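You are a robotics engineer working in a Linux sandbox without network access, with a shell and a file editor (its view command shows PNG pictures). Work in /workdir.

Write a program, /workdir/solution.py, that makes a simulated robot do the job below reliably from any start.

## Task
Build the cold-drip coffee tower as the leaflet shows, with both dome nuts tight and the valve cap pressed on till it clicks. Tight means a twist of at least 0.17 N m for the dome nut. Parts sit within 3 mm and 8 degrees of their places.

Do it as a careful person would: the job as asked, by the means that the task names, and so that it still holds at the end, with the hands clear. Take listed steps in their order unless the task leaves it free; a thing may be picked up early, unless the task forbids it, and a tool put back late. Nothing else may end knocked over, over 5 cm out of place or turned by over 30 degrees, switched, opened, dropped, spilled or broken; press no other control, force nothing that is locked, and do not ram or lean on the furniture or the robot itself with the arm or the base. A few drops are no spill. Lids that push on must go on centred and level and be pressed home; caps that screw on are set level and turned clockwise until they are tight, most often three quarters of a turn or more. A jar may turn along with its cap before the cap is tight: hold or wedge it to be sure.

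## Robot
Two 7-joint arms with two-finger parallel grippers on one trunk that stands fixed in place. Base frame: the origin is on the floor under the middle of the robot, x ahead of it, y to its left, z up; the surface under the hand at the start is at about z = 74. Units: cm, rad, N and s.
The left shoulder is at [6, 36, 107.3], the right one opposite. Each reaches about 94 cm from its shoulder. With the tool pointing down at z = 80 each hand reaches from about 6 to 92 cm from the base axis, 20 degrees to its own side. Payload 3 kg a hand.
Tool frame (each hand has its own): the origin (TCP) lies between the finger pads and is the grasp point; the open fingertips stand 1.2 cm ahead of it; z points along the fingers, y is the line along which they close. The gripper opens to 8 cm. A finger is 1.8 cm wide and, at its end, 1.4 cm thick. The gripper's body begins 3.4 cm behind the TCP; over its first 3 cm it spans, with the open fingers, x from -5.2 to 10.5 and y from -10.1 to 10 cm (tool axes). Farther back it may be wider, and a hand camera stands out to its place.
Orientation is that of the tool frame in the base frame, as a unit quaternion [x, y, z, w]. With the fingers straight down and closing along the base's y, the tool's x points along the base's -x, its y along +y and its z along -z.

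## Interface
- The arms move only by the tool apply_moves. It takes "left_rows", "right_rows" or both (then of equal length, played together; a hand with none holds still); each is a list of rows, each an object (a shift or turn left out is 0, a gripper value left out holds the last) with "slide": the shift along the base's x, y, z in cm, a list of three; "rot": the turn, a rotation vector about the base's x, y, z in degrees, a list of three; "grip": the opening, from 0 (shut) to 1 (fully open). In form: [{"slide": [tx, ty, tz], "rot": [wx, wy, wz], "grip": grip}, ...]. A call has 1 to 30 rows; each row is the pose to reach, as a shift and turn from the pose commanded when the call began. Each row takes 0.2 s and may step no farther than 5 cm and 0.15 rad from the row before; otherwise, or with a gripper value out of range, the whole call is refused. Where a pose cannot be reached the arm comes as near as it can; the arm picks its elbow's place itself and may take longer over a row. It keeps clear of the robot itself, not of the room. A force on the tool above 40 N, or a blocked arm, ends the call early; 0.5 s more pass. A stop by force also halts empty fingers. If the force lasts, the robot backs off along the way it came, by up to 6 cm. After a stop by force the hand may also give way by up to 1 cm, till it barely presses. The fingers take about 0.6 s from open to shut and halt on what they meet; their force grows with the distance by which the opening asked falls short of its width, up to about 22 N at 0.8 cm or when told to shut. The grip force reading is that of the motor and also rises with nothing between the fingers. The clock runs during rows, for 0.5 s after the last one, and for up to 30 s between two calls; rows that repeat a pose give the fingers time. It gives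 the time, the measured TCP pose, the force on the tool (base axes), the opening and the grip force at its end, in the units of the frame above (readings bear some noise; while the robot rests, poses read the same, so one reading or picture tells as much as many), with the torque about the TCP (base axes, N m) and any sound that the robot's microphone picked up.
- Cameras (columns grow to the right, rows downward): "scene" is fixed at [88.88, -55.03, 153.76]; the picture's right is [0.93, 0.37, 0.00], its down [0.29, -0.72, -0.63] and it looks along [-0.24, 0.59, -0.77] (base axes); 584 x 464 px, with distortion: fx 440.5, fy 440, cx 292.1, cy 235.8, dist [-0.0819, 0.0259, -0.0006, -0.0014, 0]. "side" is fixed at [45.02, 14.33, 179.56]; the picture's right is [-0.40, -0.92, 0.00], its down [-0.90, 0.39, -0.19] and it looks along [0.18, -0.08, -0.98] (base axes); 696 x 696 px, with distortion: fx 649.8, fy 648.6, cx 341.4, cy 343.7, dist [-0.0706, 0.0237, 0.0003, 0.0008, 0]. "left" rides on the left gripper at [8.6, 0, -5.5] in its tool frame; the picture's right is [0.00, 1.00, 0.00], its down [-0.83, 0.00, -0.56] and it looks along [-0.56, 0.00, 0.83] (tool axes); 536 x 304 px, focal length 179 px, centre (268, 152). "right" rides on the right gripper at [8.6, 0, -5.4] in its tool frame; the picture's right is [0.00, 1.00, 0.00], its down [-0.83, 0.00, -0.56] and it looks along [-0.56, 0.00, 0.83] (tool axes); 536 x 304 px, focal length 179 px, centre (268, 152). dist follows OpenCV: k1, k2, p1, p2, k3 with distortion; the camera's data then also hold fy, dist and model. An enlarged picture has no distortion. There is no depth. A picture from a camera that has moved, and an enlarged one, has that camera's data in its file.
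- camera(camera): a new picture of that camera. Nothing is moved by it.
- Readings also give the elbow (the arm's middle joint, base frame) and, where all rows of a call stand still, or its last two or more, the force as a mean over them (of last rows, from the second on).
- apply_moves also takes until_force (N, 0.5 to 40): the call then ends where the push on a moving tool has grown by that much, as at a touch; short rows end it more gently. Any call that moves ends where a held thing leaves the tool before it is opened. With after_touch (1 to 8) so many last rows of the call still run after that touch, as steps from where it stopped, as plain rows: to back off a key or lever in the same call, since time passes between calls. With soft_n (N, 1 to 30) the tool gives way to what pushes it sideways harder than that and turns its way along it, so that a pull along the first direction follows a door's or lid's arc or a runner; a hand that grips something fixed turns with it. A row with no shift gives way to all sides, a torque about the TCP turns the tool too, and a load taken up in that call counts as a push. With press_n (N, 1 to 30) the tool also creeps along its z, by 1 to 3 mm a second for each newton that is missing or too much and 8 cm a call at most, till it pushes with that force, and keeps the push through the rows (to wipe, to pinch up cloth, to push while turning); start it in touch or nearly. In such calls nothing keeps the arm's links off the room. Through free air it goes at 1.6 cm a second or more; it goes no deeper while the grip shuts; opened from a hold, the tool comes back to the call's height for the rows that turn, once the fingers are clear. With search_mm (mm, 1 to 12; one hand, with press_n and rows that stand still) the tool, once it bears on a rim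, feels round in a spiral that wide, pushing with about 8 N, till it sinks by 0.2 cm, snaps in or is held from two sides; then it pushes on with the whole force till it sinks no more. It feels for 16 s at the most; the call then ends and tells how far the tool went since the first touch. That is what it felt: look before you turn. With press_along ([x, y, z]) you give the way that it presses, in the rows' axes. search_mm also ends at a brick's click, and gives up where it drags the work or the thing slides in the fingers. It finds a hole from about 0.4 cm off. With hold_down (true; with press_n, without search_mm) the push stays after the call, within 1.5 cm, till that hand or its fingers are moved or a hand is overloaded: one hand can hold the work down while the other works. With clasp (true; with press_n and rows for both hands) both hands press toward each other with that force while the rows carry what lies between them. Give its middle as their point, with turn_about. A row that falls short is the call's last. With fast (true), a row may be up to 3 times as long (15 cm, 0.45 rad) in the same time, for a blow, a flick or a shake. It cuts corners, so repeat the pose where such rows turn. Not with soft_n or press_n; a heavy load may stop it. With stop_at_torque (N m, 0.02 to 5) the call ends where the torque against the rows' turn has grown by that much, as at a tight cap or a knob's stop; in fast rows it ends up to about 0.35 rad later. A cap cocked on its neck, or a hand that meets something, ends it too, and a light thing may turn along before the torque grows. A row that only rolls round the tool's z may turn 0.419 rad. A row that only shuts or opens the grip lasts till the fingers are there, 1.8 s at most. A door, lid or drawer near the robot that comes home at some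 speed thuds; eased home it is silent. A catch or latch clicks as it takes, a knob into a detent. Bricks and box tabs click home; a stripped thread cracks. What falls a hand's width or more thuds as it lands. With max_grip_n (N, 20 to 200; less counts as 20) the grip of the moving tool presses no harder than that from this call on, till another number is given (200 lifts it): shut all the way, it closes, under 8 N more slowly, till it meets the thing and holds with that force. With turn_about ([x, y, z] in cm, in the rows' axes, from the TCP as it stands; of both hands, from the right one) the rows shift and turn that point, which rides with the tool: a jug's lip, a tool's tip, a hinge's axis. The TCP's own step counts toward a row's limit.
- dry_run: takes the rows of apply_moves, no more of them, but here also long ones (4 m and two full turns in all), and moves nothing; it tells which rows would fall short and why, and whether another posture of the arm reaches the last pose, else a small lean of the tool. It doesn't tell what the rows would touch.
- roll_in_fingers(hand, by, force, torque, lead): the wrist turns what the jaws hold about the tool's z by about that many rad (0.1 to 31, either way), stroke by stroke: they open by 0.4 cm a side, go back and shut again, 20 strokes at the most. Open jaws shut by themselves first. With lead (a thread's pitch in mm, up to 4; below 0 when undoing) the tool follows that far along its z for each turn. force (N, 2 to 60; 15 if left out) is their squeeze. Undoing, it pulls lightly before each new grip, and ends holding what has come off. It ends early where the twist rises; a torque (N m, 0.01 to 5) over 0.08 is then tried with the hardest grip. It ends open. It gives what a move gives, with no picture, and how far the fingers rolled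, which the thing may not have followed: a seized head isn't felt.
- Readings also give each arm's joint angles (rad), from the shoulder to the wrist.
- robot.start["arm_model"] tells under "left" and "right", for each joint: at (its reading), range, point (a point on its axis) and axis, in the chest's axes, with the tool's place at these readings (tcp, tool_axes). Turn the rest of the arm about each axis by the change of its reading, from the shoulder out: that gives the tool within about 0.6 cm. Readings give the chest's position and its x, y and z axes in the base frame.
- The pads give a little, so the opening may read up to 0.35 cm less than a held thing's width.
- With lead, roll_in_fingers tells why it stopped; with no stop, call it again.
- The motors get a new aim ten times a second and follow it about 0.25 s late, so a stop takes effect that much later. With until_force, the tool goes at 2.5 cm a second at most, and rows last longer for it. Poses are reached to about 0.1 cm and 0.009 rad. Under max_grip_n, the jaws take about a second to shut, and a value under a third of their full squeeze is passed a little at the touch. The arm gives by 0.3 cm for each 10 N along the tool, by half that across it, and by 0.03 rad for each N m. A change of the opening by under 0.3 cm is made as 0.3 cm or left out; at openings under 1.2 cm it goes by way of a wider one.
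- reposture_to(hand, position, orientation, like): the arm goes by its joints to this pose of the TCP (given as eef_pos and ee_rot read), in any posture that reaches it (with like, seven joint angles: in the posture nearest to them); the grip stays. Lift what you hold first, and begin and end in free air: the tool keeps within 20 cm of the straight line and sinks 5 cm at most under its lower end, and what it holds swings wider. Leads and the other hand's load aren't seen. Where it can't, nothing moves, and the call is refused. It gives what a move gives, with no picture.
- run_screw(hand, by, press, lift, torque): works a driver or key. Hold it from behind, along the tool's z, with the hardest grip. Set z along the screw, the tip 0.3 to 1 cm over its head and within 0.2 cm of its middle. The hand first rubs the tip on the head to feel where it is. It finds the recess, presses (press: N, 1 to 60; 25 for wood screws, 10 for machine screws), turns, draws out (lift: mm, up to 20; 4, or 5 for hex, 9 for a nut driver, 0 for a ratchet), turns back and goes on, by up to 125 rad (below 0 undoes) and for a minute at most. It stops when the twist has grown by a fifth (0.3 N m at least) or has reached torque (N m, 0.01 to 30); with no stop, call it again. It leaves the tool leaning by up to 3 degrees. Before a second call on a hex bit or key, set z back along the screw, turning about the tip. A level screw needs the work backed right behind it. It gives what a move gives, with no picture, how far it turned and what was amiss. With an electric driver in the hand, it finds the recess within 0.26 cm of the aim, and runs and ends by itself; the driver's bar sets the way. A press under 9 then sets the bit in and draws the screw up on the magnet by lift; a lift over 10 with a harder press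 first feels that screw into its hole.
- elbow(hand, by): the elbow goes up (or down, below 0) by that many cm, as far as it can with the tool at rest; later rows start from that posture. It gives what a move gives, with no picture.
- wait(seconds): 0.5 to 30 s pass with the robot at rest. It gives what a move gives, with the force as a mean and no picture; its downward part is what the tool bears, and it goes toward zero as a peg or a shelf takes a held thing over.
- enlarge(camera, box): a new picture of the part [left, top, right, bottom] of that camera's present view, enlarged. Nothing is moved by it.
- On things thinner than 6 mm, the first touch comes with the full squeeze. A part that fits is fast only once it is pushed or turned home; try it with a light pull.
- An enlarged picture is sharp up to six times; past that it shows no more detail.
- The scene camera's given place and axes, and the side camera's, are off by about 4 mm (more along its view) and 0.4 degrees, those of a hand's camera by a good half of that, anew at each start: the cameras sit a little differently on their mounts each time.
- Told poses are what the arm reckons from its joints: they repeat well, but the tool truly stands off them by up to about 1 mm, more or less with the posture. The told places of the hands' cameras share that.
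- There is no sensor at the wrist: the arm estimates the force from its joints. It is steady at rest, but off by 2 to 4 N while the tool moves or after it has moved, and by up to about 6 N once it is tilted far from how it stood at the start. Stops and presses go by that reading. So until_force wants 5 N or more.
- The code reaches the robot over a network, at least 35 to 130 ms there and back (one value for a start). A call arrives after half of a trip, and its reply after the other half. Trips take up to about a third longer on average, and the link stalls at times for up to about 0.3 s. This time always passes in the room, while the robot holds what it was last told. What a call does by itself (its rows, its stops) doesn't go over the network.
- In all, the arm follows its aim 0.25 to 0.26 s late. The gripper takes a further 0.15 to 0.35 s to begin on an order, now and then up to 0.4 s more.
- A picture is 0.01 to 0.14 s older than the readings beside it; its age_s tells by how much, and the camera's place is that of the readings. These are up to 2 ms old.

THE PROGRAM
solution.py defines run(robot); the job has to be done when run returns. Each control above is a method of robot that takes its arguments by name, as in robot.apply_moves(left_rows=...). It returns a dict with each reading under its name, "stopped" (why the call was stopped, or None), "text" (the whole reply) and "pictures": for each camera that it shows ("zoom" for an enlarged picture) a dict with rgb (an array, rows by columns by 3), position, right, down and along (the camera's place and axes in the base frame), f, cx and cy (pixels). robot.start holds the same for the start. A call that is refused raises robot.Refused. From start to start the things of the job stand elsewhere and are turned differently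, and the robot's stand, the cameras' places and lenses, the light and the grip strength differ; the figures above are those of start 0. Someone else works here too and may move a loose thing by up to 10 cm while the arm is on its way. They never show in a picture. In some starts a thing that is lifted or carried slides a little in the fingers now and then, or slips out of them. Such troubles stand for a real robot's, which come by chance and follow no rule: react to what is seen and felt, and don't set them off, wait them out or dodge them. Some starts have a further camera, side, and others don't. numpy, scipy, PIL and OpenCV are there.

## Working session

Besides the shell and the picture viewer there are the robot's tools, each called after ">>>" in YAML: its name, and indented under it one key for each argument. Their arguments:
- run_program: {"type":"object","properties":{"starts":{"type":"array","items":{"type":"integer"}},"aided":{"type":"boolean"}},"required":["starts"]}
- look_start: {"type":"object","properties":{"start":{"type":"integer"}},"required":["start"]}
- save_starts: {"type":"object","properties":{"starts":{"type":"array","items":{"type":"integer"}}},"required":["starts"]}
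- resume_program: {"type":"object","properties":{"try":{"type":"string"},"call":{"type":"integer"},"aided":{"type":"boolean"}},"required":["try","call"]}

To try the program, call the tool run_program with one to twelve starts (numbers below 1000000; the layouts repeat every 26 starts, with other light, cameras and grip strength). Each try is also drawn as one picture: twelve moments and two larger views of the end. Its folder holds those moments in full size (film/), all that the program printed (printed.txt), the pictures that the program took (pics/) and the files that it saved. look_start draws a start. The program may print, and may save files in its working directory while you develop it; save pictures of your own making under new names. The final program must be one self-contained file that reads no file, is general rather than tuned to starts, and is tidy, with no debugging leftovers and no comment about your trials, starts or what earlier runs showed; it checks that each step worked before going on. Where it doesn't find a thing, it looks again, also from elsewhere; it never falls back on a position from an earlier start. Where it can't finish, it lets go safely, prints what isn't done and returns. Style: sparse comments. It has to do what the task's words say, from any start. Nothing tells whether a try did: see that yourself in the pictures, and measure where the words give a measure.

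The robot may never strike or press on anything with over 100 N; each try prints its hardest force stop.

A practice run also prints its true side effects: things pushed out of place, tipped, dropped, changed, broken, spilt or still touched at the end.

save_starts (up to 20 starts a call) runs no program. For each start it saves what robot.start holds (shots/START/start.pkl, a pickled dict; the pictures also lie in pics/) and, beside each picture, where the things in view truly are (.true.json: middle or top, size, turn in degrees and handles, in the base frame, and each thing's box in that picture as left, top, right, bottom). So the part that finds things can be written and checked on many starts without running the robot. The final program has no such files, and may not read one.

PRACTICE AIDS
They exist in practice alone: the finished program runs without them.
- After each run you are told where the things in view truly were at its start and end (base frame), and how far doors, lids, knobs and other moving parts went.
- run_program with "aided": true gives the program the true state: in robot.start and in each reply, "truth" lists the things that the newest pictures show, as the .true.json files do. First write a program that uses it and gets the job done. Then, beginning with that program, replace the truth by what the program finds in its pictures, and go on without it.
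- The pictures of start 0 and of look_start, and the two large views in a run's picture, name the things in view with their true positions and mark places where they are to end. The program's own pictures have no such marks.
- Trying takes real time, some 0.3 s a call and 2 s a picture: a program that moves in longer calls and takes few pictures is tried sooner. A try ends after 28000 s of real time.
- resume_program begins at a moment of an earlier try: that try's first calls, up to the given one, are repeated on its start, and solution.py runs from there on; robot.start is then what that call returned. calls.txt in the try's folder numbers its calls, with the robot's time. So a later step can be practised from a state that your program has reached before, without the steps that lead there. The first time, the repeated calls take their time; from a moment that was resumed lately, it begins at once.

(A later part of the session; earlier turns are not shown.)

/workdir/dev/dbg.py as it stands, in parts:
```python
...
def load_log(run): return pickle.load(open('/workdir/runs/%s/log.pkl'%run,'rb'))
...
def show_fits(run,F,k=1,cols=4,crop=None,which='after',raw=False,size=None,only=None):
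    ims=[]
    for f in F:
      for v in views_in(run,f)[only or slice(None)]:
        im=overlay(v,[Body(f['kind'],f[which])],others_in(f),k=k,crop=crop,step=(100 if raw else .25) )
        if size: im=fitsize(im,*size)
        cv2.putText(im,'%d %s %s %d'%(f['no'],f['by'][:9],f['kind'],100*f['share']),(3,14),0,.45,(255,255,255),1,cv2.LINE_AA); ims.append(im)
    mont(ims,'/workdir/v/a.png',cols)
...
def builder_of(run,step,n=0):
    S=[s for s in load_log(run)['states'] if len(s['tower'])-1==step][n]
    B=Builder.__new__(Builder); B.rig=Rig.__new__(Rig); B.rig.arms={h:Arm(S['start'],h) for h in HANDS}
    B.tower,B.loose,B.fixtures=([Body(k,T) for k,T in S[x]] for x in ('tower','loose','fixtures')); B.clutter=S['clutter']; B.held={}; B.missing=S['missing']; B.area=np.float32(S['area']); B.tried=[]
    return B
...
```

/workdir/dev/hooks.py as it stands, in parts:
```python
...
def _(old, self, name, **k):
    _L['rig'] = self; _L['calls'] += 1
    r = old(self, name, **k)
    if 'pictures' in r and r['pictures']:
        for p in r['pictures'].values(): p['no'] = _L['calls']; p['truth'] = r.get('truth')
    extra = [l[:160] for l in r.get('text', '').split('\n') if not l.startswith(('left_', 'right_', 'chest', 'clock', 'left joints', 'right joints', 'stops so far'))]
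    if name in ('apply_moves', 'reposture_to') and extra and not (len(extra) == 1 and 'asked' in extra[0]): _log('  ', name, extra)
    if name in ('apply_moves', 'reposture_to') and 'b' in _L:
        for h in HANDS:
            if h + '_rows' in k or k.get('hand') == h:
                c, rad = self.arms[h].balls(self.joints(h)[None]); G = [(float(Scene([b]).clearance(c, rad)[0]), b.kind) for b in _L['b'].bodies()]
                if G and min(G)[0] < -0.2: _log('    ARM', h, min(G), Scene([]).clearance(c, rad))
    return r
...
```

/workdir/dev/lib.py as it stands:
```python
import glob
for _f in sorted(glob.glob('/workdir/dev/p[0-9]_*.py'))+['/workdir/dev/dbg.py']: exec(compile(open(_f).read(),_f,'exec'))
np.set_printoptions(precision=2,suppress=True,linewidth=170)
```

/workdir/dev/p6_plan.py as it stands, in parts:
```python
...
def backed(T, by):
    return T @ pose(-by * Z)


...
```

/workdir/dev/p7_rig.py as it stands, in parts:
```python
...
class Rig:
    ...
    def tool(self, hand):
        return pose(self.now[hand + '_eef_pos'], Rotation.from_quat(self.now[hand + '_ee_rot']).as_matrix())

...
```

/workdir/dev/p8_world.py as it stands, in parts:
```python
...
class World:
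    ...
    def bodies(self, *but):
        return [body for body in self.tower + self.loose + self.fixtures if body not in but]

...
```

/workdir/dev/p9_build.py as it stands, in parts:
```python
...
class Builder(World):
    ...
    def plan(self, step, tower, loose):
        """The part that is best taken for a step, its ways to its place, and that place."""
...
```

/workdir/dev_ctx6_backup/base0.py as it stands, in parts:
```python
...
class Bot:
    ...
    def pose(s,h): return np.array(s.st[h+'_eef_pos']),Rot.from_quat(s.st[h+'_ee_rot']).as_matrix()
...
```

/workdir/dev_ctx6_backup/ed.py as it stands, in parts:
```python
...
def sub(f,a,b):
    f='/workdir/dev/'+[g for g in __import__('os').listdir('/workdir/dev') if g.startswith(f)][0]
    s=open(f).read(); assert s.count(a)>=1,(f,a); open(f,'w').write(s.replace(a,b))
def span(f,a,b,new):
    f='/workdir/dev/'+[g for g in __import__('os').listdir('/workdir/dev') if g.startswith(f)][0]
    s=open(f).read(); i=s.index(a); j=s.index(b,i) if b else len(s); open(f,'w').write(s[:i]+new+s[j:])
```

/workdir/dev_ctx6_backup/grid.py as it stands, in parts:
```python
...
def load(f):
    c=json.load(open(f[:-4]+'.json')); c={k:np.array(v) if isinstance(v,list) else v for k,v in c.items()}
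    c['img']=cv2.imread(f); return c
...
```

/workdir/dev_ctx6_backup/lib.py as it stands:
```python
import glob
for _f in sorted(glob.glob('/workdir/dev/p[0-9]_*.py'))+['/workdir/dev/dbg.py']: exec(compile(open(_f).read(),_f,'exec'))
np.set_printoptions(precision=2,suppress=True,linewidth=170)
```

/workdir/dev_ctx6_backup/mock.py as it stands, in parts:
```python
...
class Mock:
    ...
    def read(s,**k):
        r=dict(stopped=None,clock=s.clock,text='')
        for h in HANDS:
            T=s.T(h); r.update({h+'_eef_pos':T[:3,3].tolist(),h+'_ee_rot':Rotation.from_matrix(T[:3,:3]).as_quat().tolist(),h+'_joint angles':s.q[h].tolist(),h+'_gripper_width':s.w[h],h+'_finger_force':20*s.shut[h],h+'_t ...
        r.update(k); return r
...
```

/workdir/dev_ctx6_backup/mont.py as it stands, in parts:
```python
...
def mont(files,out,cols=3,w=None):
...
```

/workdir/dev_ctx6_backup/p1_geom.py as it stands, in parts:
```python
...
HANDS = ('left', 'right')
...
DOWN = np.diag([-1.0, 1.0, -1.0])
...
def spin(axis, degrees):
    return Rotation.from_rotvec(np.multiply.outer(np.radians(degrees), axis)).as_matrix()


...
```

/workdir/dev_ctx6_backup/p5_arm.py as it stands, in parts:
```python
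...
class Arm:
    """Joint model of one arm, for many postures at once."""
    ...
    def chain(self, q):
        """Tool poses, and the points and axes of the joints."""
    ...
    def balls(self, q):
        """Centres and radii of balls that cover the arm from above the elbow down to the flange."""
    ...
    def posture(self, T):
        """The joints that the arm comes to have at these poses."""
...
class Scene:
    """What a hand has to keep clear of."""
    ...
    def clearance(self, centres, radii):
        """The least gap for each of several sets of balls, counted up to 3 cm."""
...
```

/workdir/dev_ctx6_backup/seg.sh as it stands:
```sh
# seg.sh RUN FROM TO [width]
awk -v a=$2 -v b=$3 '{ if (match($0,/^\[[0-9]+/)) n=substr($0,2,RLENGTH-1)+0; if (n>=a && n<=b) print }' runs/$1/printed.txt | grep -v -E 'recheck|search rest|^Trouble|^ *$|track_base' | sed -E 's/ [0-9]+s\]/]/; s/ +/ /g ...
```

```bash
cd /workdir && cat dev/p5_arm.py
```

```text
# ---------------------------------------------------------------- the arms

EASY_POSTURE = np.array([0.1, 0.4, 0.05, 1.9, 0.0, 0.85, -0.7])


class Arm:
    """Joint model of one arm, for many postures at once."""

    def __init__(self, start, hand):
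        model = start['arm_model'][hand]
        chest = pose(start['chest position'], np.array(start['chest axes']).T)
        self.at, (self.low, self.high) = np.array(model['at']), np.array(model['range']).T
        self.points, self.axes = carry(chest, model['point']), unit(np.array(model['axis']) @ chest[:3, :3].T)
        self.tool = chest @ pose(model['tcp'], np.array(model['tool_axes']).T)
        self.cross = np.array([np.cross(np.eye(3), axis) for axis in self.axes])
        side = 1 if hand == 'left' else -1
        self.home = pose((63, 45 * side, 105), spin(Z, -82 * side) @ spin(Y, -35) @ DOWN)
        self.home_joints = self.follow(self.home[None], EASY_POSTURE[None], 30)[0]

    def chain(self, q):
        """Tool poses, and the points and axes of the joints."""
        R, p, points, axes = np.tile(np.eye(3), (len(q), 1, 1)), np.zeros((len(q), 3)), [], []
        for point, axis, K, turn in zip(self.points, self.axes, self.cross, (q - self.at).T[..., None, None]):
            points.append(R @ point + p)
            axes.append(R @ axis)
            R = R @ (np.eye(3) + np.sin(turn) * K + (1 - np.cos(turn)) * (K @ K))
            p = points[-1] - R @ point
        return pose(p, R) @ self.tool, np.stack(points, 1), np.stack(axes, 1)

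    def follow(self, T, q, rounds):
        """Joints that bring the tool to the poses T, going on from q as the arm itself would."""
        for _ in range(rounds):
            tool, points, axes = self.chain(q)
            shift, turn = difference(tool, T)
            error = np.c_[shift / 30, turn]
            error *= np.minimum(1, 0.4 / (np.linalg.norm(error, axis=1, keepdims=True) + 1e-9))
            J = np.concatenate([np.cross(axes, tool[:, None, :3, 3] - points) / 30, axes], 2)
            dq = J @ np.linalg.solve(np.swapaxes(J, 1, 2) @ J + 0.002 * np.eye(6), error[..., None])
            q = np.clip(q + dq[..., 0], self.low, self.high)
        return q

    def ease(self, T, q):
        """How far the joints stay from their limits and from a stretched arm; below 0 where T is not reached."""
        shift, turn = difference(self.chain(q)[0], T)
        room = np.minimum(np.minimum(q - self.low, self.high - q).min(1) - 0.08, q[:, 3] - 0.68)
        return np.where(np.linalg.norm(np.c_[shift, 30 * turn], axis=1) < 0.3, room, -1.0)

    def balls(self, q):
        """Centres and radii of balls that cover the arm from above the elbow down to the flange."""
        tool, points, axes = self.chain(q)
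        shoulder, elbow, wrist = points[:, 1], points[:, 3], points[:, 4]
        flange = tool[:, :3, 3] - 20.7 * tool[:, :3, 2]
        centres = [(shoulder + elbow) / 2] + [elbow + k * (wrist - elbow) for k in np.linspace(0, 1, 7)]
        centres += [wrist + k * axes[:, 5] for k in (-4.5, 4.5)] + [(wrist + flange) / 2]
        centres += [flange + k * tool[:, :3, 2] for k in (-4, 0, 4)]
        return np.stack(centres, 1), np.array([8.5] * 3 + [8.0] * 3 + [7.5, 6.5, 6.5, 6.5, 6.0, 5.8, 5.5, 5.3])

    def all_balls(self, q, opening):
        (centres, radii), hand = self.balls(q[None]), hand_balls(opening)
        return np.vstack([np.c_[centres[0], radii], np.c_[carry(self.chain(q[None])[0][0], hand[:, :3]), hand[:, 3]]])

    def posture(self, T):
        """The joints that the arm comes to have at these poses."""
        easy = self.chain(EASY_POSTURE[None])[0][0]
        q, (shift, turn) = np.tile(EASY_POSTURE, (len(T), 1)), difference(easy, T)
        for share in np.linspace(0, 1, 8)[1:]:
            R = Rotation.from_rotvec(share * turn).as_matrix() @ easy[:3, :3]
            q = self.follow(pose(easy[:3, 3] + share * shift, R), q, 1 if share < 1 else 6)
        return q

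    def rate(self, T, scene, opening, rise, back, least=0.2, sight=True):
        """The cost of working at each pose, with room to come in along the fingers and to rise; and the joints."""
        balls, cost, joints = hand_balls(opening), np.full(len(T), np.inf), np.zeros((len(T), 7))
        wrist = backed(T, 20.7)[:, :3, 3]
        keep = np.flatnonzero((np.linalg.norm(wrist - self.points[1], axis=1) < 81) & (wrist[:, 2] > TABLE + 5))
        keep = keep[Scene([]).clearance(carry(T[keep], balls[:, :3]), balls[:, 3]) > least]
        gap, ease = np.full((2, len(T)), 9.0)
        for k, at in enumerate((T, backed(T, back / 2), backed(T, back), shifted(T, rise * Z))):
            if len(keep):
                gap[keep] = np.minimum(gap[keep], scene.clearance(carry(at[keep], balls[:, :3]), balls[:, 3]))
                keep = keep[gap[keep] > least]
            if len(keep) and k != 1:
                q = self.follow(at[keep], joints[keep], 4) if k else self.posture(at[keep])
                joints[keep] = joints[keep] if k else q
                ease[keep] = np.minimum(ease[keep], self.ease(at[keep], q))
                gap[keep] = np.minimum(gap[keep], scene.clearance(*self.balls(q)))
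                keep = keep[(gap[keep] > least) & (ease[keep] > 0)]
        lean, slope = angle(T[keep, :3, 2], -Z), 90 - angle(T[keep, :3, :3] @ CAMERA_AXIS, -Z)
        cost[keep] = ((lean / 25) ** 1.5 + 0.4 / gap[keep] + 4 * np.maximum(0.35 - ease[keep], 0)
                      + sight * (np.maximum(35 - slope, 0) / 12 + np.maximum(slope - 72, 0) / 15)
                      + 3 * scene.cluttered(carry(T[keep], balls[:, :3]), balls[:, 3]))
        return cost, joints

    def sweep(self, q, path, scene, balls):
        """For each pose of a path that begins at q: the ease of the joints and the gap to the scene."""
        joints = np.array(list(accumulate(path, lambda q, T: self.follow(T[None], q, 2), initial=q[None]))[1:])[:, 0]
        gap = np.minimum(scene.clearance(carry(path, balls[:, :3]), balls[:, 3]), scene.clearance(*self.balls(joints)))
        return self.ease(path, joints), gap

    def raised(self, T, z, nearer):
        """The pose brought up to a height and toward the shoulder, at least as far as the reach demands."""
        T = lifted(T, z)
        wrist = backed(T, 20.7)[:3, 3] - self.points[1]
        span = np.sqrt(max(67 ** 2 - wrist[2] ** 2, 0)) + 8.8 * max(-T[2, 2], 0)
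        return shifted(T, -max(np.hypot(*wrist[:2]) - span, nearer) * unit(wrist * (1, 1, 0)))

    def detours(self, q, start, goal):
        """Batches of ways to the goal: straight or over the top, then with sidesteps at both ends."""
        aim, low, dice = self.posture(goal[None])[0], min(start[2, 3], goal[2, 3]), np.random.default_rng(0)
        tops = list(product((low + 5, low + 11, low + 18, 112, 120, 128), (0, 10, 20)))
        unwound = self.chain(np.linspace(q, aim, 5)[1:-1])[0][:, :3, :3]

        def over(first, last, z, nearer, unwind):
            first, last = self.raised(first, z, nearer), self.raised(last, z, nearer)
            return [first, *pose(np.linspace(first, last, 5)[1:-1, :3, 3], unwound)[:3 * unwind], last]

        for unwind in (True, False) if abs(aim[6] - q[6]) > 2.2 else (False, True):
            ways = [over(start, goal, 0, 0, unwind)[1:-1]]
            for z, nearer in tops:
                top = over(start, goal, z, nearer, unwind)
                ways += [top, top[1:], top[:-1]]
                if nearer:
                    ways.append([self.raised(start, z, 0)] + top + [self.raised(goal, z, 0)])
            yield ways
        for batch in range(6):
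            ways = []
            for top in 4 * tops:
                first, last = (shifted(T, dice.normal(2 * Z, (5, 5, 2)) * dice.integers(3)) for T in (start, goal))
                ways.append([first] + over(first, last, *top, batch % 2) + [last])
            yield ways

    def route(self, q, start, goal, scene, balls):
        """Poses that lead to the goal clear of the scene."""
        ends = scene.clearance(carry(np.array([start, goal]), balls[:, :3]), balls[:, 3])
        ends = np.minimum(ends, scene.clearance(*self.balls(np.vstack([q, self.posture(goal[None])]))))
        best, widest = None, min(0.3, ends.min() - 0.1)
        for ways in self.detours(q, start, goal):
            paths = [densely(start, way + [goal], 2.0, 0.1) for way in ways]
            for k in np.argsort([len(path) + 3 * len(way) for path, way in zip(paths, ways)]):
                away = [np.linalg.norm(paths[k][:, :3, 3] - T[:3, 3], axis=1) for T in (start, goal)]
                slack = 2.5 - np.minimum(2.5, np.min(ends[:, None] + 0.2 * np.array(away), 0))
                if np.min(scene.clearance(carry(paths[k], balls[:, :3]), balls[:, 3]) + slack) > widest:
                    ease, gap = self.sweep(q, paths[k], scene, balls)
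                    if ease.min() > -0.07 and gap.min() > min(0.2, ends.min() - 0.1) and np.min(gap + slack) > widest:
                        best, widest = ways[k] + [goal], np.min(gap + slack)
                if widest > 2.2:
                    break
            if widest > 1.5:
                break
        if best is None:
            raise Trouble('no clear way')
        return best


def other(hand):
    return HANDS[1 - HANDS.index(hand)]


def hand_balls(opening):
    """Balls that cover the gripper with its camera, in the tool frame: x, y, z, radius."""
    w, balls = opening / 2, []
    for side in (1, -1):
        balls += [(x, side * (w + 0.72), z, 0.72) for x in (-0.2, 0.2) for z in (0.5, -0.4)]
        balls += [(x, side * (w + y), 1.2, 0.0) for x in (-0.85, 0.85) for y in (0.05, 1.3)]
        balls += [(0, side * (w + 1.1), -1.5, 0.95), (0, side * (w + 1.45), -2.6, 1.1)]
    balls += [(x, y, -4.5, 1.0) for x in (-1.4, 0, 1.4) for y in np.linspace(-9, 9, 13) if x or abs(y) < 3.1]
    balls += [(0, y, z, 2.9) for y in np.linspace(-7.6, 7.6, 5) for z in (-6.5, -9.5, -12.0)]
    balls += [(-3.8, y, z, 1.8) for y in (-0.5, 0.5) for z in (-5.5, -7.0)]
    balls += [(8.9, y, -6.6, 2.6) for y in (-0.9, 0.9)] + [(7.5, 0, -9.5, 2.6), (4.5, 0, -12, 2.8)]
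    return np.array(balls)


def hand_body(T, opening, whole):
    """The fingers, or the whole hand, as far as they hide things from a camera."""
    solids = [block(a, b, z0, z1, '', y=side * (opening / 2 + y)) for side in (1, -1)
              for a, b, z0, z1, y in ((0.95, 0.78, 28.9, 31.3, 0.72), (1.1, 1.3, 26.6, 28.9, 1.35))]
    if whole:
        solids += [block(2.7, 10.2, 16, 26.6, ''), block(8, 2.2, 20, 25.6, '', x=2.7), disc(4.8, 0, 16, '')]
    return Body('hand', backed(T, 30), tuple(solids))


class Scene:
    """What a hand has to keep clear of."""

    def __init__(self, bodies, balls=np.zeros((0, 4)), clutter=None):
        self.bodies, self.balls, self.clutter = bodies, balls, clutter

    def room(self, points):
        """How far points are, over the table, from the low things that are no part of the kit."""
        if self.clutter is None:
            return np.full(points.shape[:-1], 9.0)
        return sample(self.clutter, (points[..., 1::-1] - (WORKTOP[2], WORKTOP[0])) / CELL)

    def cluttered(self, centres, radii):
        gaps = np.hypot(self.room(centres), np.maximum(centres[..., 2] - TABLE - 2.2, 0)) - radii
        return np.maximum(0.5 - gaps.min(-1), 0)

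    def clearance(self, centres, radii):
        """The least gap for each of several sets of balls, counted up to 3 cm."""
        gaps = np.minimum(centres[..., 2] - radii - TABLE + 0.15, 3.0)
        radii = np.broadcast_to(radii, gaps.shape)
        for body in self.bodies:
            near = np.sum(np.square(centres - body.centre), -1) < np.square(body.radius + radii + 3)
            if near.any():
                gaps[near] = np.minimum(gaps[near], body.distance(centres[near]) - radii[near])
        for ball in np.array_split(self.balls, len(self.balls) // 6) if len(self.balls) else ():
            middle = ball[:, :3].mean(0)
            reach = np.max(np.linalg.norm(ball[:, :3] - middle, axis=1) + ball[:, 3]) + 4
            near = np.sum(np.square(centres - middle), -1) < np.square(reach + radii)
            apart = cdist(centres[near], ball[:, :3]) - ball[:, 3] - 0.8
            gaps[near] = np.minimum(gaps[near], apart.min(1) - radii[near])
        return gaps.min(-1)
```

```bash
cd /workdir && export OMP_NUM_THREADS=1 OPENBLAS_NUM_THREADS=1 && sed -i "s/'stops so far'))\]/'stops so far', 'hardest press'))]/" dev/hooks.py && sed -i "s/grep -v -E 'recheck/grep -v -E \"\\\\['hardest press\" | grep -v -E 'recheck/" dev/seg.sh && cat dev/seg.sh && sh dev/seg.sh 025_start67 860 1080 190 | head -c 5000; ls runs/025_start67/ runs/025_start67/film; sed -n '727,736p' runs/025_start67/calls.txt; cat > /tmp/a.py <<'E'
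exec(open('/workdir/dev/lib.py').read())
run='025_start67'
B=builder_of(run,13)
part,ways,goal=B.plan(13,B.tower,B.loose)
w=ways[0]; print(w.hand,w.cost); T=part.T@w.hold; print(T)
a=B.rig.arms[w.hand]; q=a.posture(T[None]); print(q); c,r=a.balls(q); print(np.c_[c[0],r])
for b in B.bodies(): print(b.kind,b.centre,Scene([b]).clearance(c,r))
E
python3 /tmp/a.py | cut -c1-200
```

```text
# seg.sh RUN FROM TO [width]
awk -v a=$2 -v b=$3 '{ if (match($0,/^\[[0-9]+/)) n=substr($0,2,RLENGTH-1)+0; if (n>=a && n<=b) print }' runs/$1/printed.txt | grep -v -E "\['hardest press" | grep -v -E 'recheck|search rest|^Trouble|^ *$|track_base' | sed -E 's/ [0-9]+s\]/]/; s/ +/ /g; s/\[ /[/g; s/, /,/g' | cut -c1-${4:-170}
[860] feel 8 met False left [-0.03 0. -0.02] F [1.3,-0.6,-0.3]
[863] held needle shares [([41],41,8)] slid(tool) [0. 0. -0.06] swung [0. -0.74 0. ] w 1.12 v2 ERR [2.05 0.03 -2.4 ] tilt 0.7/18
[863] track tank v2 share 0.13 moved [0.15 0.03 -0. ] turn [-0.06 0.39 -0. ] ERR [2.13 0.31 -0.08] tilt 1.1/6
[868] feel 8 met False left [-0.07 -0.05 -0.01] F [0.7,0.1,-0.9]
[871] held needle shares [([37],37,8)] slid(tool) [0.01 0. -0.03] swung [-0. 0.55 0. ] w 1.12 v2 ERR [1.91 -0.01 -2.4 ] tilt 0.5/19
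[871] track tank v2 share 0.13 moved [0.14 -0.02 -0. ] turn [0.05 0.25 0. ] ERR [2.12 0.26 -0.08] tilt 1.0/6
[876] feel 8 met False left [0.03 0.03 -0.05] F [0.5,-1.2,-0.2]
[879] held needle shares [([43],43,8)] slid(tool) [0. 0. -0.08] swung [0. 0.08 -0. ] w 1.12 v2 ERR [1.95 0.01 -2.35] tilt 0.3/19
[879] track tank v2 share 0.10 moved [-0. -0.04 -0. ] turn [0.14 0.43 -0. ] ERR [1.98 0.24 -0.08] tilt 1.1/6
[884] feel 8 met False left [0.01 0.01 0.06] F [-0.1,-1.1,0.4]
[885] TROUBLE ('the needle does not go into its seat',) run>build>carry_on>do_step>set_on>insert
[890] held needle shares [([22],22,8),([22],43,134)] slid(tool) [-0.54 0. -0.76] swung [-0. 17.23 -0. ] w 1.12 v2 ERR [0.28 -0.4 -1.51] tilt 17.2/18
[894] feel 6 met True left [0.04 -0.08 3.33] F [0.9,0.5,0.7]
[898] feel 6 met True left [-0.02 -0.07 3.34] F [-0.5,0.3,-1.0]
[902] feel 6 met True left [-0.02 -0.03 3.32] F [0.1,0.9,-0.6]
[905] feel 6 met True left [-0.05 -0.09 3.31] F [0.0,-0.5,0.0]
[909] feel 6 met True left [-0.01 -0.16 3.33] F [1.5,-0.2,-0.3]
[913] refit needle v2 merit 0.11 share 0.14 moved [-0.02 0.42 -0.09] 
[966] search needle [(0.29,[53.4,33.7,79.4],0),(0.28,[55.5,37.4,79.4],0)]
[966] search needle fallen [(1.05,[70.6,-53.0,74.6],87),(1.0,[70.6,-53.1,74.6],87)]
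[966] awkward [('needle',8.7)]
[966] STEP 14 needle real 1545
[966] pick needle [70.56 -53.04 74.58] tilt 87 right cost 8.7 lean 13/75 hold [-0.77 0. 10.41] to [46.98 -3.88 98.72]
[969] refit needle v2 merit 1.15 share 0.43 moved [-0.29 -0.03 -0. ] ERR [-0.52 0.04 0.38] tilt 88.0/78
[973] feel 10 met False left [-0.06 0.01 -0.06] F [0.8,0.4,-0.3]
[980] held needle shares [([24],62,8)] slid(tool) [-0.07 -0. -0.32] swung [-0. 9.69 0. ] w 1.09 v2 ERR [-0.21 0.01 -0.12] tilt 78.3/78
[986] held needle shares [([52],52,8)] slid(tool) [0.06 -0. -0.02] swung [-0. -0.1 0. ] w 1.09 v2 ERR [-0.11 -0.05 -0.24] tilt 0.1/1
[986] track tank v2 share 0.09 moved [0. -0.03 -0. ] turn [0.12 0.04 -0. ] ERR [1.99 0.25 -0.08] tilt 0.7/6
[989] held needle shares [([60],60,8)] slid(tool) [0.06 -0. -0.01] swung [-0. -0.18 -0. ] w 1.09 v2 ERR [-0.06 -0.03 -0.13] tilt 0.4/1
[989] track tank v2 share 0.08 moved [0.01 -0.03 0. ] turn [0.13 0.01 -0. ] ERR [2. 0.25 -0.08] tilt 0.7/6
[994] feel 8 met True left [0.04 0.04 0.75] F [-0.6,0.0,-1.4]
[998] inspect needle v2 share 0.82 moved [0.08 0.05 0.09] turn [-0.13 0.52 -0. ] ERR [-0.06 -0.08 0.01] tilt 0.5/0
[1001] STEP 15 lid real 1583
[1001] pick lid [49.43 22.98 74.8 ] tilt 0 left cost 0.9 lean 0/0 hold [0. 0. 1.95] to [46.98 -3.88 106.42]
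[1004] refit lid v2 merit 1.38 share 0.51 moved [0.19 0.02 0. ] ERR [0.11 -0.01 0. ] tilt 0.0/0
[1008] feel 10 met False left [0.01 0.01 0.06] F [1.2,-0.3,1.6]
[1015] held lid shares [([51],51,8)] slid(tool) [-0.06 -0. 0.09] swung [-0. -0.36 -0. ] w 5.71 v2 ERR [0.1 -0.01 -0.04] tilt 0.3/0
[1020] held lid shares [([52],52,8)] slid(tool) [-0.03 -0. -0.01] swung [-0. -0.27 0. ] w 5.71 v2 ERR [-0.04 0. -0.14] tilt 0.5/0
[1020] track needle v2 share 0.56 moved [-0.08 0.09 -0. ] turn [-0.36 -0.37 -0. ] ERR [0.06 0.05 -0.08] tilt 0.5/0
[1020] track tank v2 share 0.62 moved [-0.05 0.14 -0. ] turn [-0.09 -0.19 0. ] ERR [0.03 0.06 -0.08] tilt 0.6/0
[1023] held lid shares [([42],42,8)] slid(tool) [-0.01 0. 0.06] swung [0. -0.06 -0. ] w 5.71 v2 ERR [0. -0.03 -0.06] tilt 0.3/1
[1023] track needle v2 share 0.58 moved [-0.02 0.02 -0. ] turn [-0.06 -0.13 -0. ] ERR [0.04 0.07 -0.08] tilt 0.5/0
[1023] track tank v2 share 0.62 moved [0.01 0.01 0. ] turn [0.07 0.02 0. ] ERR [0.04 0.06 -0.08] tilt 0.6/0
[1025] feel 7 met False left [-0.01 0.05 0.02] F [1.0,-0.3,0.7]
[1027] held lid shares [([54],54,8)] slid(tool) [-0.02 0. -0.03] swung [0. -0.25 -0. ] w 5.71 v2 ERR [0.01 0.09 -0.13] tilt 0.3/1
[1031] feel 8 met True left [-0.01 0.01 0.76] F [1.0,0.0,1.3]
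[1035] inspect lid v2 share 0.74 moved [0.02 0.04 -0.03] turn [-0.29 0.14 0. ] ERR [0.01 0.03 -0.11] tilt 0.3/0
[1037] STEP 16 cap real 1614
[1037] pick cap [50.92 -24.35 74.9 ] tilt 0 right cost 1.4 lean 0/0 hold [0. 0. 1.75] to [47.18 -3.84 108.52]
[1040] refit cap v2 merit 1.41 share 0.62 moved [0.1 -0.05 0. ] 
[1044] feel 10 met False left [-0.03 -0. -0.03] F [0.8,-0.1,-0.4]
[1051] held cap shares [([53],53,2)] slid(tool) [-0.03 -0. 0.02] swung [0. -0.03 0. ] w 2.38 v2 
[1056] held cap shares [([55],55,2)] slid(tool) [-0.02 -0. 0.02] swung [0. 0.16 0. ] w 2.38 v2 
[1056] track needle v2 share 0.70 moved [0.09 -0.11 -0. ] turn [0.57 0.62 0. ] ERR [-0.04 -0.1 -0.08] tilt 0.6/0
[1059] held caruns/025_start67/:
calls.txt
film
film.png
log.pkl
pics
printed.txt
solution.py

runs/025_start67/film:
00_0s.png
01_68s.png
02_108s.png
03_207s.png
04_288s.png
05_402s.png
06_553s.png
07_762s.png
08_990s.png
09_1220s.png
10_1430s.png
11_1632s.png
727 1194.5 s reposture_to
728 1201.5 s apply_moves
729 1201.5 s enlarge
730 1201.7 s enlarge
731 1202.8 s apply_moves
732 1205.5 s apply_moves
733 1207.5 s apply_moves
734 1214.2 s apply_moves
735 1215.4 s apply_moves
736 1219.6 s apply_moves
left 0.7113317474112706
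[[ 0.71 -0.71  0.   65.56]
 [-0.71 -0.71  0.   -6.45]
 [ 0.    0.   -1.   82.  ]
 [ 0.    0.    0.    1.  ]]
[[ 0.21  0.98  0.56  1.36 -0.57  0.96 -3.03]]
[[ 20.26  30.69 113.18   8.5 ]
 [ 34.53  25.37 119.06   8.5 ]
 [ 38.79  21.22 116.33   8.5 ]
 [ 43.05  17.06 113.61   8.  ]
 [ 47.31  12.9  110.88   8.  ]
 [ 51.57   8.75 108.15   8.  ]
 [ 55.83   4.59 105.42   7.5 ]
 [ 60.08   0.43 102.7    6.5 ]
 [ 56.57  -2.37 102.7    6.5 ]
 [ 63.6    3.24 102.7    6.5 ]
 [ 62.82  -3.01 102.7    6.  ]
 [ 65.56  -6.45 106.7    5.8 ]
 [ 65.56  -6.45 102.7    5.5 ]
 [ 65.56  -6.45  98.7    5.3 ]]
base [46.88 -3.71 76.02] [3.]
flask [46.77 -3.67 80.12] [3.]
funnel [46.79 -3.61 84.03] [3.]
lower post [45.37  2.88 83.57] [3.]
lower post [ 48.43 -10.34  83.57] [3.]
shelf [46.96 -3.67 88.32] [3.]
glass [47.02 -3.69 90.52] [3.]
filter [46.96 -3.8  91.58] [3.]
sieve [47.02 -3.75 94.85] [3.]
upper post [45.35  3.04 95.02] [2.77]
upper post [ 48.44 -10.41  95.02] [3.]
shelf [46.93 -3.7  99.52] [0.86]
nut [ 45.41   3.07 101.02] [1.8]
nut [ 48.54 -10.52 101.02] [3.]
needle [ 74.77 -44.47  79.8 ] [3.]
tank [65.56 -6.45 78.8 ] [3.]
lid [49.42 22.92 74.8 ] [3.]
cap [ 50.93 -24.31  74.9 ] [3.]
rack [ 74.51 -35.17  75.75] [3.]
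leaflet [ 93.56 -12.82  86.89] [3.]
rest [ 56.54 -37.84  74.7 ] [3.]
holder [69.93 11.91 75.75] [3.]
```

```bash
cd /workdir && export OMP_NUM_THREADS=1 OPENBLAS_NUM_THREADS=1 && cat > /tmp/a.py <<'E'
exec(open('/workdir/dev/lib.py').read())
S=pickle.load(open('shots/0/start.pkl','rb'))
ims=[]
for cam in ('scene','side'):
    p=S['pictures'][cam]; im=cv2.resize(p['rgb'][...,::-1],None,fx=1.5,fy=1.5,interpolation=cv2.INTER_CUBIC).copy()
    R=np.array([p['right'],p['down'],p['along']]); 
    def proj(P):
        c=(P-np.array(p['position']))@R.T
        uv=cv2.projectPoints(c[None].astype(float),np.zeros(3),np.zeros(3),np.array([[p['f'],0,p['cx']],[0,p['fy'],p['cy']],[0,0,1.]]),np.array(p['dist']))[0][:,0]
        return (uv+.5)*1.5-.5,p['f']*1.5/c[:,2]
    for h in HANDS:
        a=Arm(S,h); q=np.array(S[h+'_joint angles'])[None]; c,r=a.balls(q); uv,s=proj(c[0])
        for u,k in zip(uv,s*r): cv2.circle(im,tuple(int(x) for x in u),int(k),(0,255,0),1,cv2.LINE_AA)
        t,P,A=a.chain(q); uv,s=proj(np.array([P[0,4],P[0,4]+12*A[0,5]])); cv2.line(im,*[tuple(int(x) for x in u) for u in uv],(0,0,255),2)
        if cam=='side': print(h,P[0],A[0])
    ims.append(im)
mont(ims,'v/a.png',2)
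E
python3 /tmp/a.py | cut -c1-200
```

```text
left [[  5.99  35.99 107.3 ]
 [  5.99  35.99 107.3 ]
 [  2.35  36.6  138.69]
 [ 10.21  34.31 139.64]
 [ 44.44  24.64 122.97]
 [ 44.44  24.64 122.97]
 [ 52.9   22.28 112.25]] [[ 0.    0.   -1.  ]
 [ 0.16  0.99  0.  ]
 [ 0.12 -0.02 -0.99]
 [ 0.28  0.96  0.01]
 [-0.77  0.21  0.61]
 [ 0.27  0.96  0.  ]
 [ 0.   -0.    1.  ]]
right [[  6.01 -36.01 107.3 ]
 [  6.01 -36.01 107.3 ]
 [  3.57 -36.65 138.8 ]
 [ 11.31 -33.86 139.46]
 [ 46.55 -21.24 127.6 ]
 [ 46.55 -21.24 127.6 ]
 [ 54.84 -18.28 116.9 ]] [[ 0.    0.    1.  ]
 [-0.25  0.97  0.  ]
 [-0.08 -0.02  1.  ]
 [-0.34  0.94 -0.01]
 [ 0.82  0.29 -0.5 ]
 [-0.33  0.94  0.  ]
 [ 0.    0.   -1.  ]]
```

View /workdir/v/a.png

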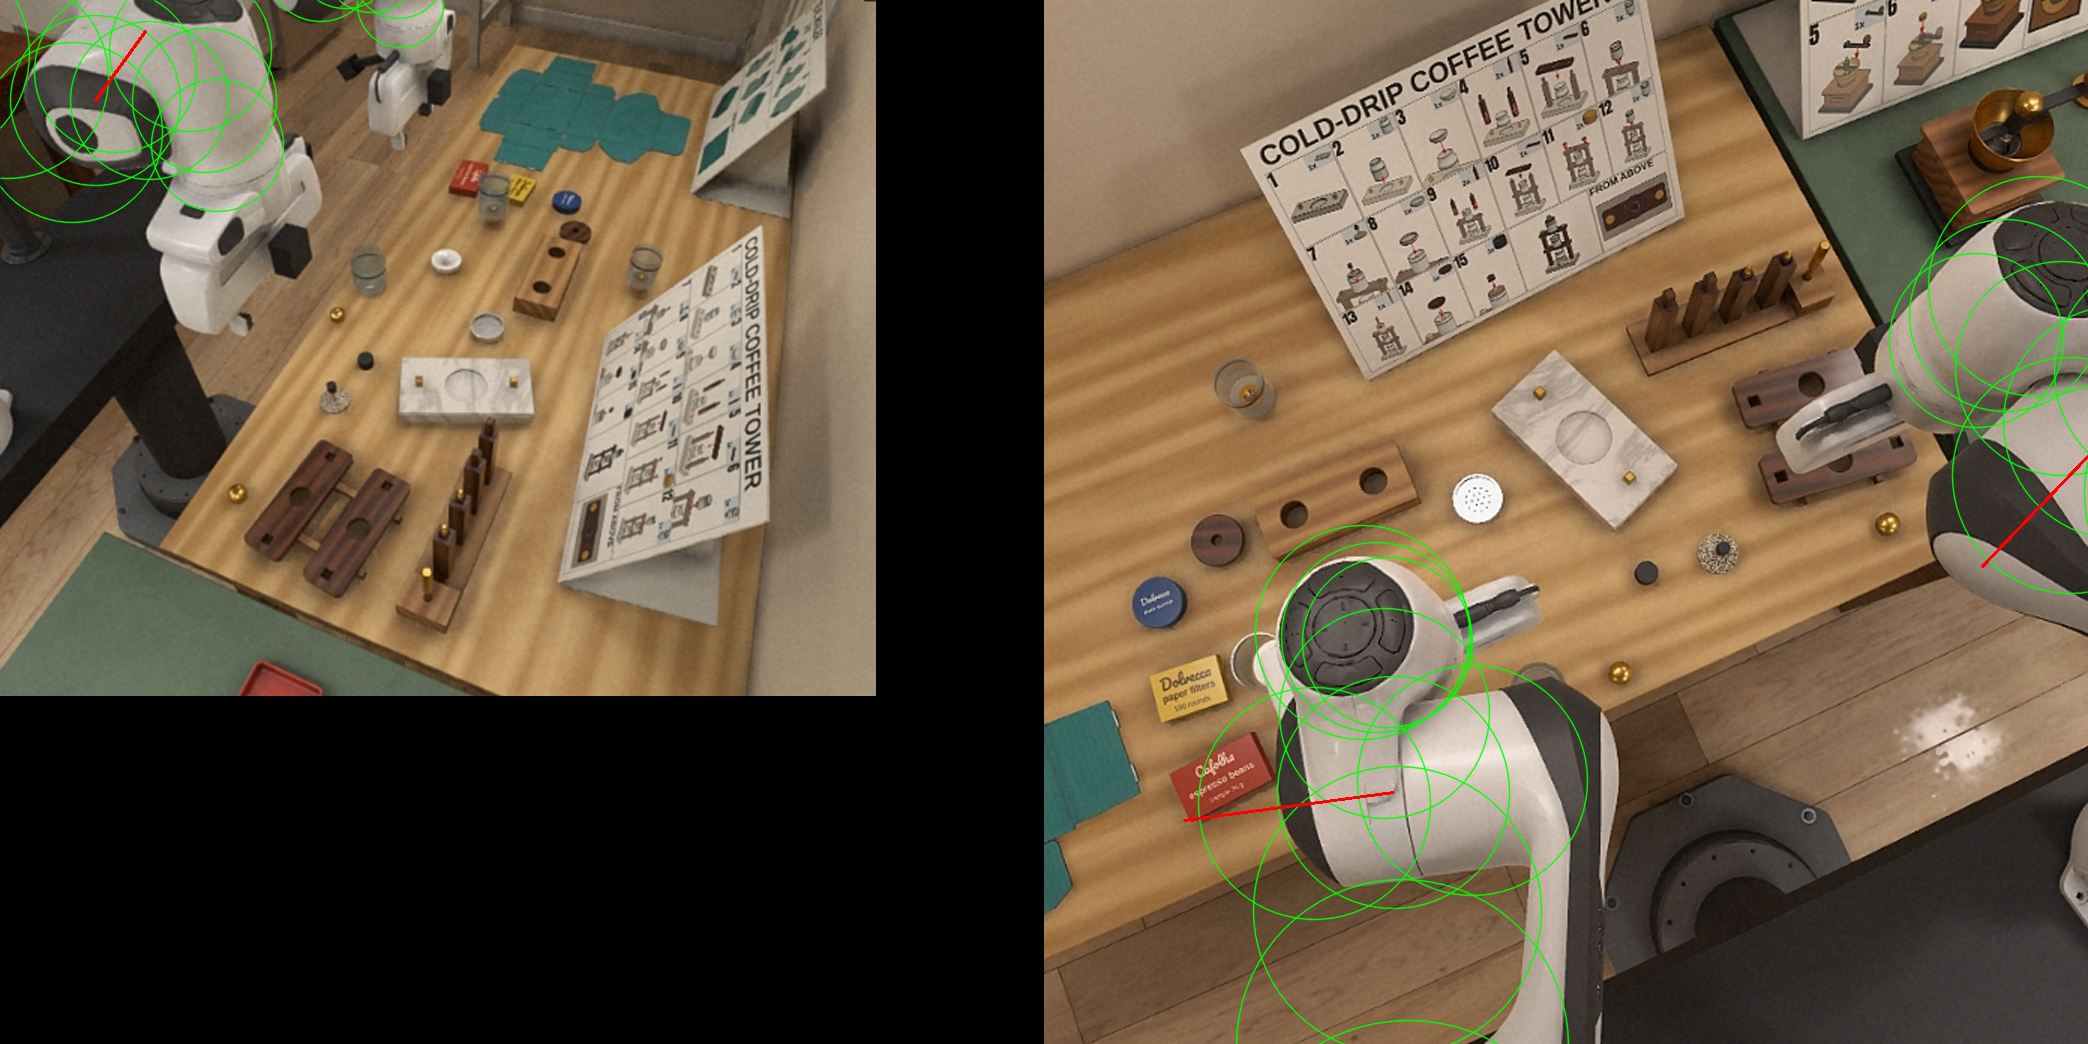

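```bash
cd /workdir && export OMP_NUM_THREADS=1 OPENBLAS_NUM_THREADS=1 && cp /tmp/a.py dev/t21.py && python3 - <<'E'
exec(open('/workdir/dev/ed.py').read())
sub('p5',"""        side = 1 if hand == 'left' else -1
        self.home = pose((63, 45 * side, 105), spin(Z, -82 * side) @ spin(Y, -35) @ DOWN)
""","""        self.side = 1 if hand == 'left' else -1
        self.home = pose((63, 45 * self.side, 105), spin(Z, -82 * self.side) @ spin(Y, -35) @ DOWN)
""")
span('p5',"        shoulder, elbow, wrist = points[:, 1]","    def all_balls","""        shoulder, elbow, wrist, roll = points[:, 1], points[:, 3], points[:, 4], backed(tool, 20.7)[:, :3, 3]
        balls = [((shoulder + elbow) / 2, 8.5), ((wrist + roll) / 2, 6.0)]
        balls += [(elbow + k * axes[:, 3], 6.8) for k in (-5, 5)]
        balls += [(wrist + self.side * (back * axes[:, 4] - inward * axes[:, 5]), r) for back, inward, r in FOREARM]
        balls += [(roll + k * tool[:, :3, 2], 5.5 - k / 16) for k in (-4, 0, 4)]
        return np.stack([centre for centre, _ in balls], 1), np.array([radius for _, radius in balls])

""")
sub('p5',"""EASY_POSTURE = np.array([0.1, 0.4, 0.05, 1.9, 0.0, 0.85, -0.7])
""","""EASY_POSTURE = np.array([0.1, 0.4, 0.05, 1.9, 0.0, 0.85, -0.7])
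# The forearm is cranked toward the robot's middle. Balls on it: back from the wrist, inward, radius.
FOREARM = ((31, 0, 6.6), (24, 0.5, 6.8), (18, 3.5, 7.2), (12, 6.3, 6.6), (6, 7, 6.6), (0, 7.3, 6.4), (0, 3, 6.2),
           (0, -1, 6.2), (13, 0, 5.8), (7, 0, 5.8))
""")
E
cat dev/ed.py; python3 dev/t21.py >/dev/null; cp v/a.png v/b.png; cat > /tmp/a.py <<'E'
exec(open('/workdir/dev/lib.py').read())
run='025_start67'
L=load_log(run)
F=[f for f in L['fits'] if 829<=f['no']<=840 and f['by']=='track_held']
print([(f['no'],f['kind'],f['by']) for f in F])
show_fits(run,F[:12],k=1,cols=4,size=(480,480))
B=builder_of(run,13)
q=np.array([[ 0.21,  0.98,  0.56,  1.36, -0.57,  0.96, -3.03]]); c,r=B.rig.arms['left'].balls(q)
print([(b.kind,Scene([b]).clearance(c,r)) for b in B.tower[-3:]])
E
python3 /tmp/a.py | cut -c1-600
```

```text
import re
def sub(f,a,b):
    f='/workdir/dev/'+[g for g in __import__('os').listdir('/workdir/dev') if g.startswith(f)][0]
    s=open(f).read(); assert s.count(a)>=1,(f,a); open(f,'w').write(s.replace(a,b))
def span(f,a,b,new):
    f='/workdir/dev/'+[g for g in __import__('os').listdir('/workdir/dev') if g.startswith(f)][0]
    s=open(f).read(); i=s.index(a); j=s.index(b,i) if b else len(s); open(f,'w').write(s[:i]+new+s[j:])
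[(830, 'needle', 'track_held'), (835, 'needle', 'track_held'), (838, 'needle', 'track_held'), (838, 'needle', 'track_held')]
[('shelf', array([-1.12])), ('nut', array([0.9])), ('nut', array([1.33]))]
```

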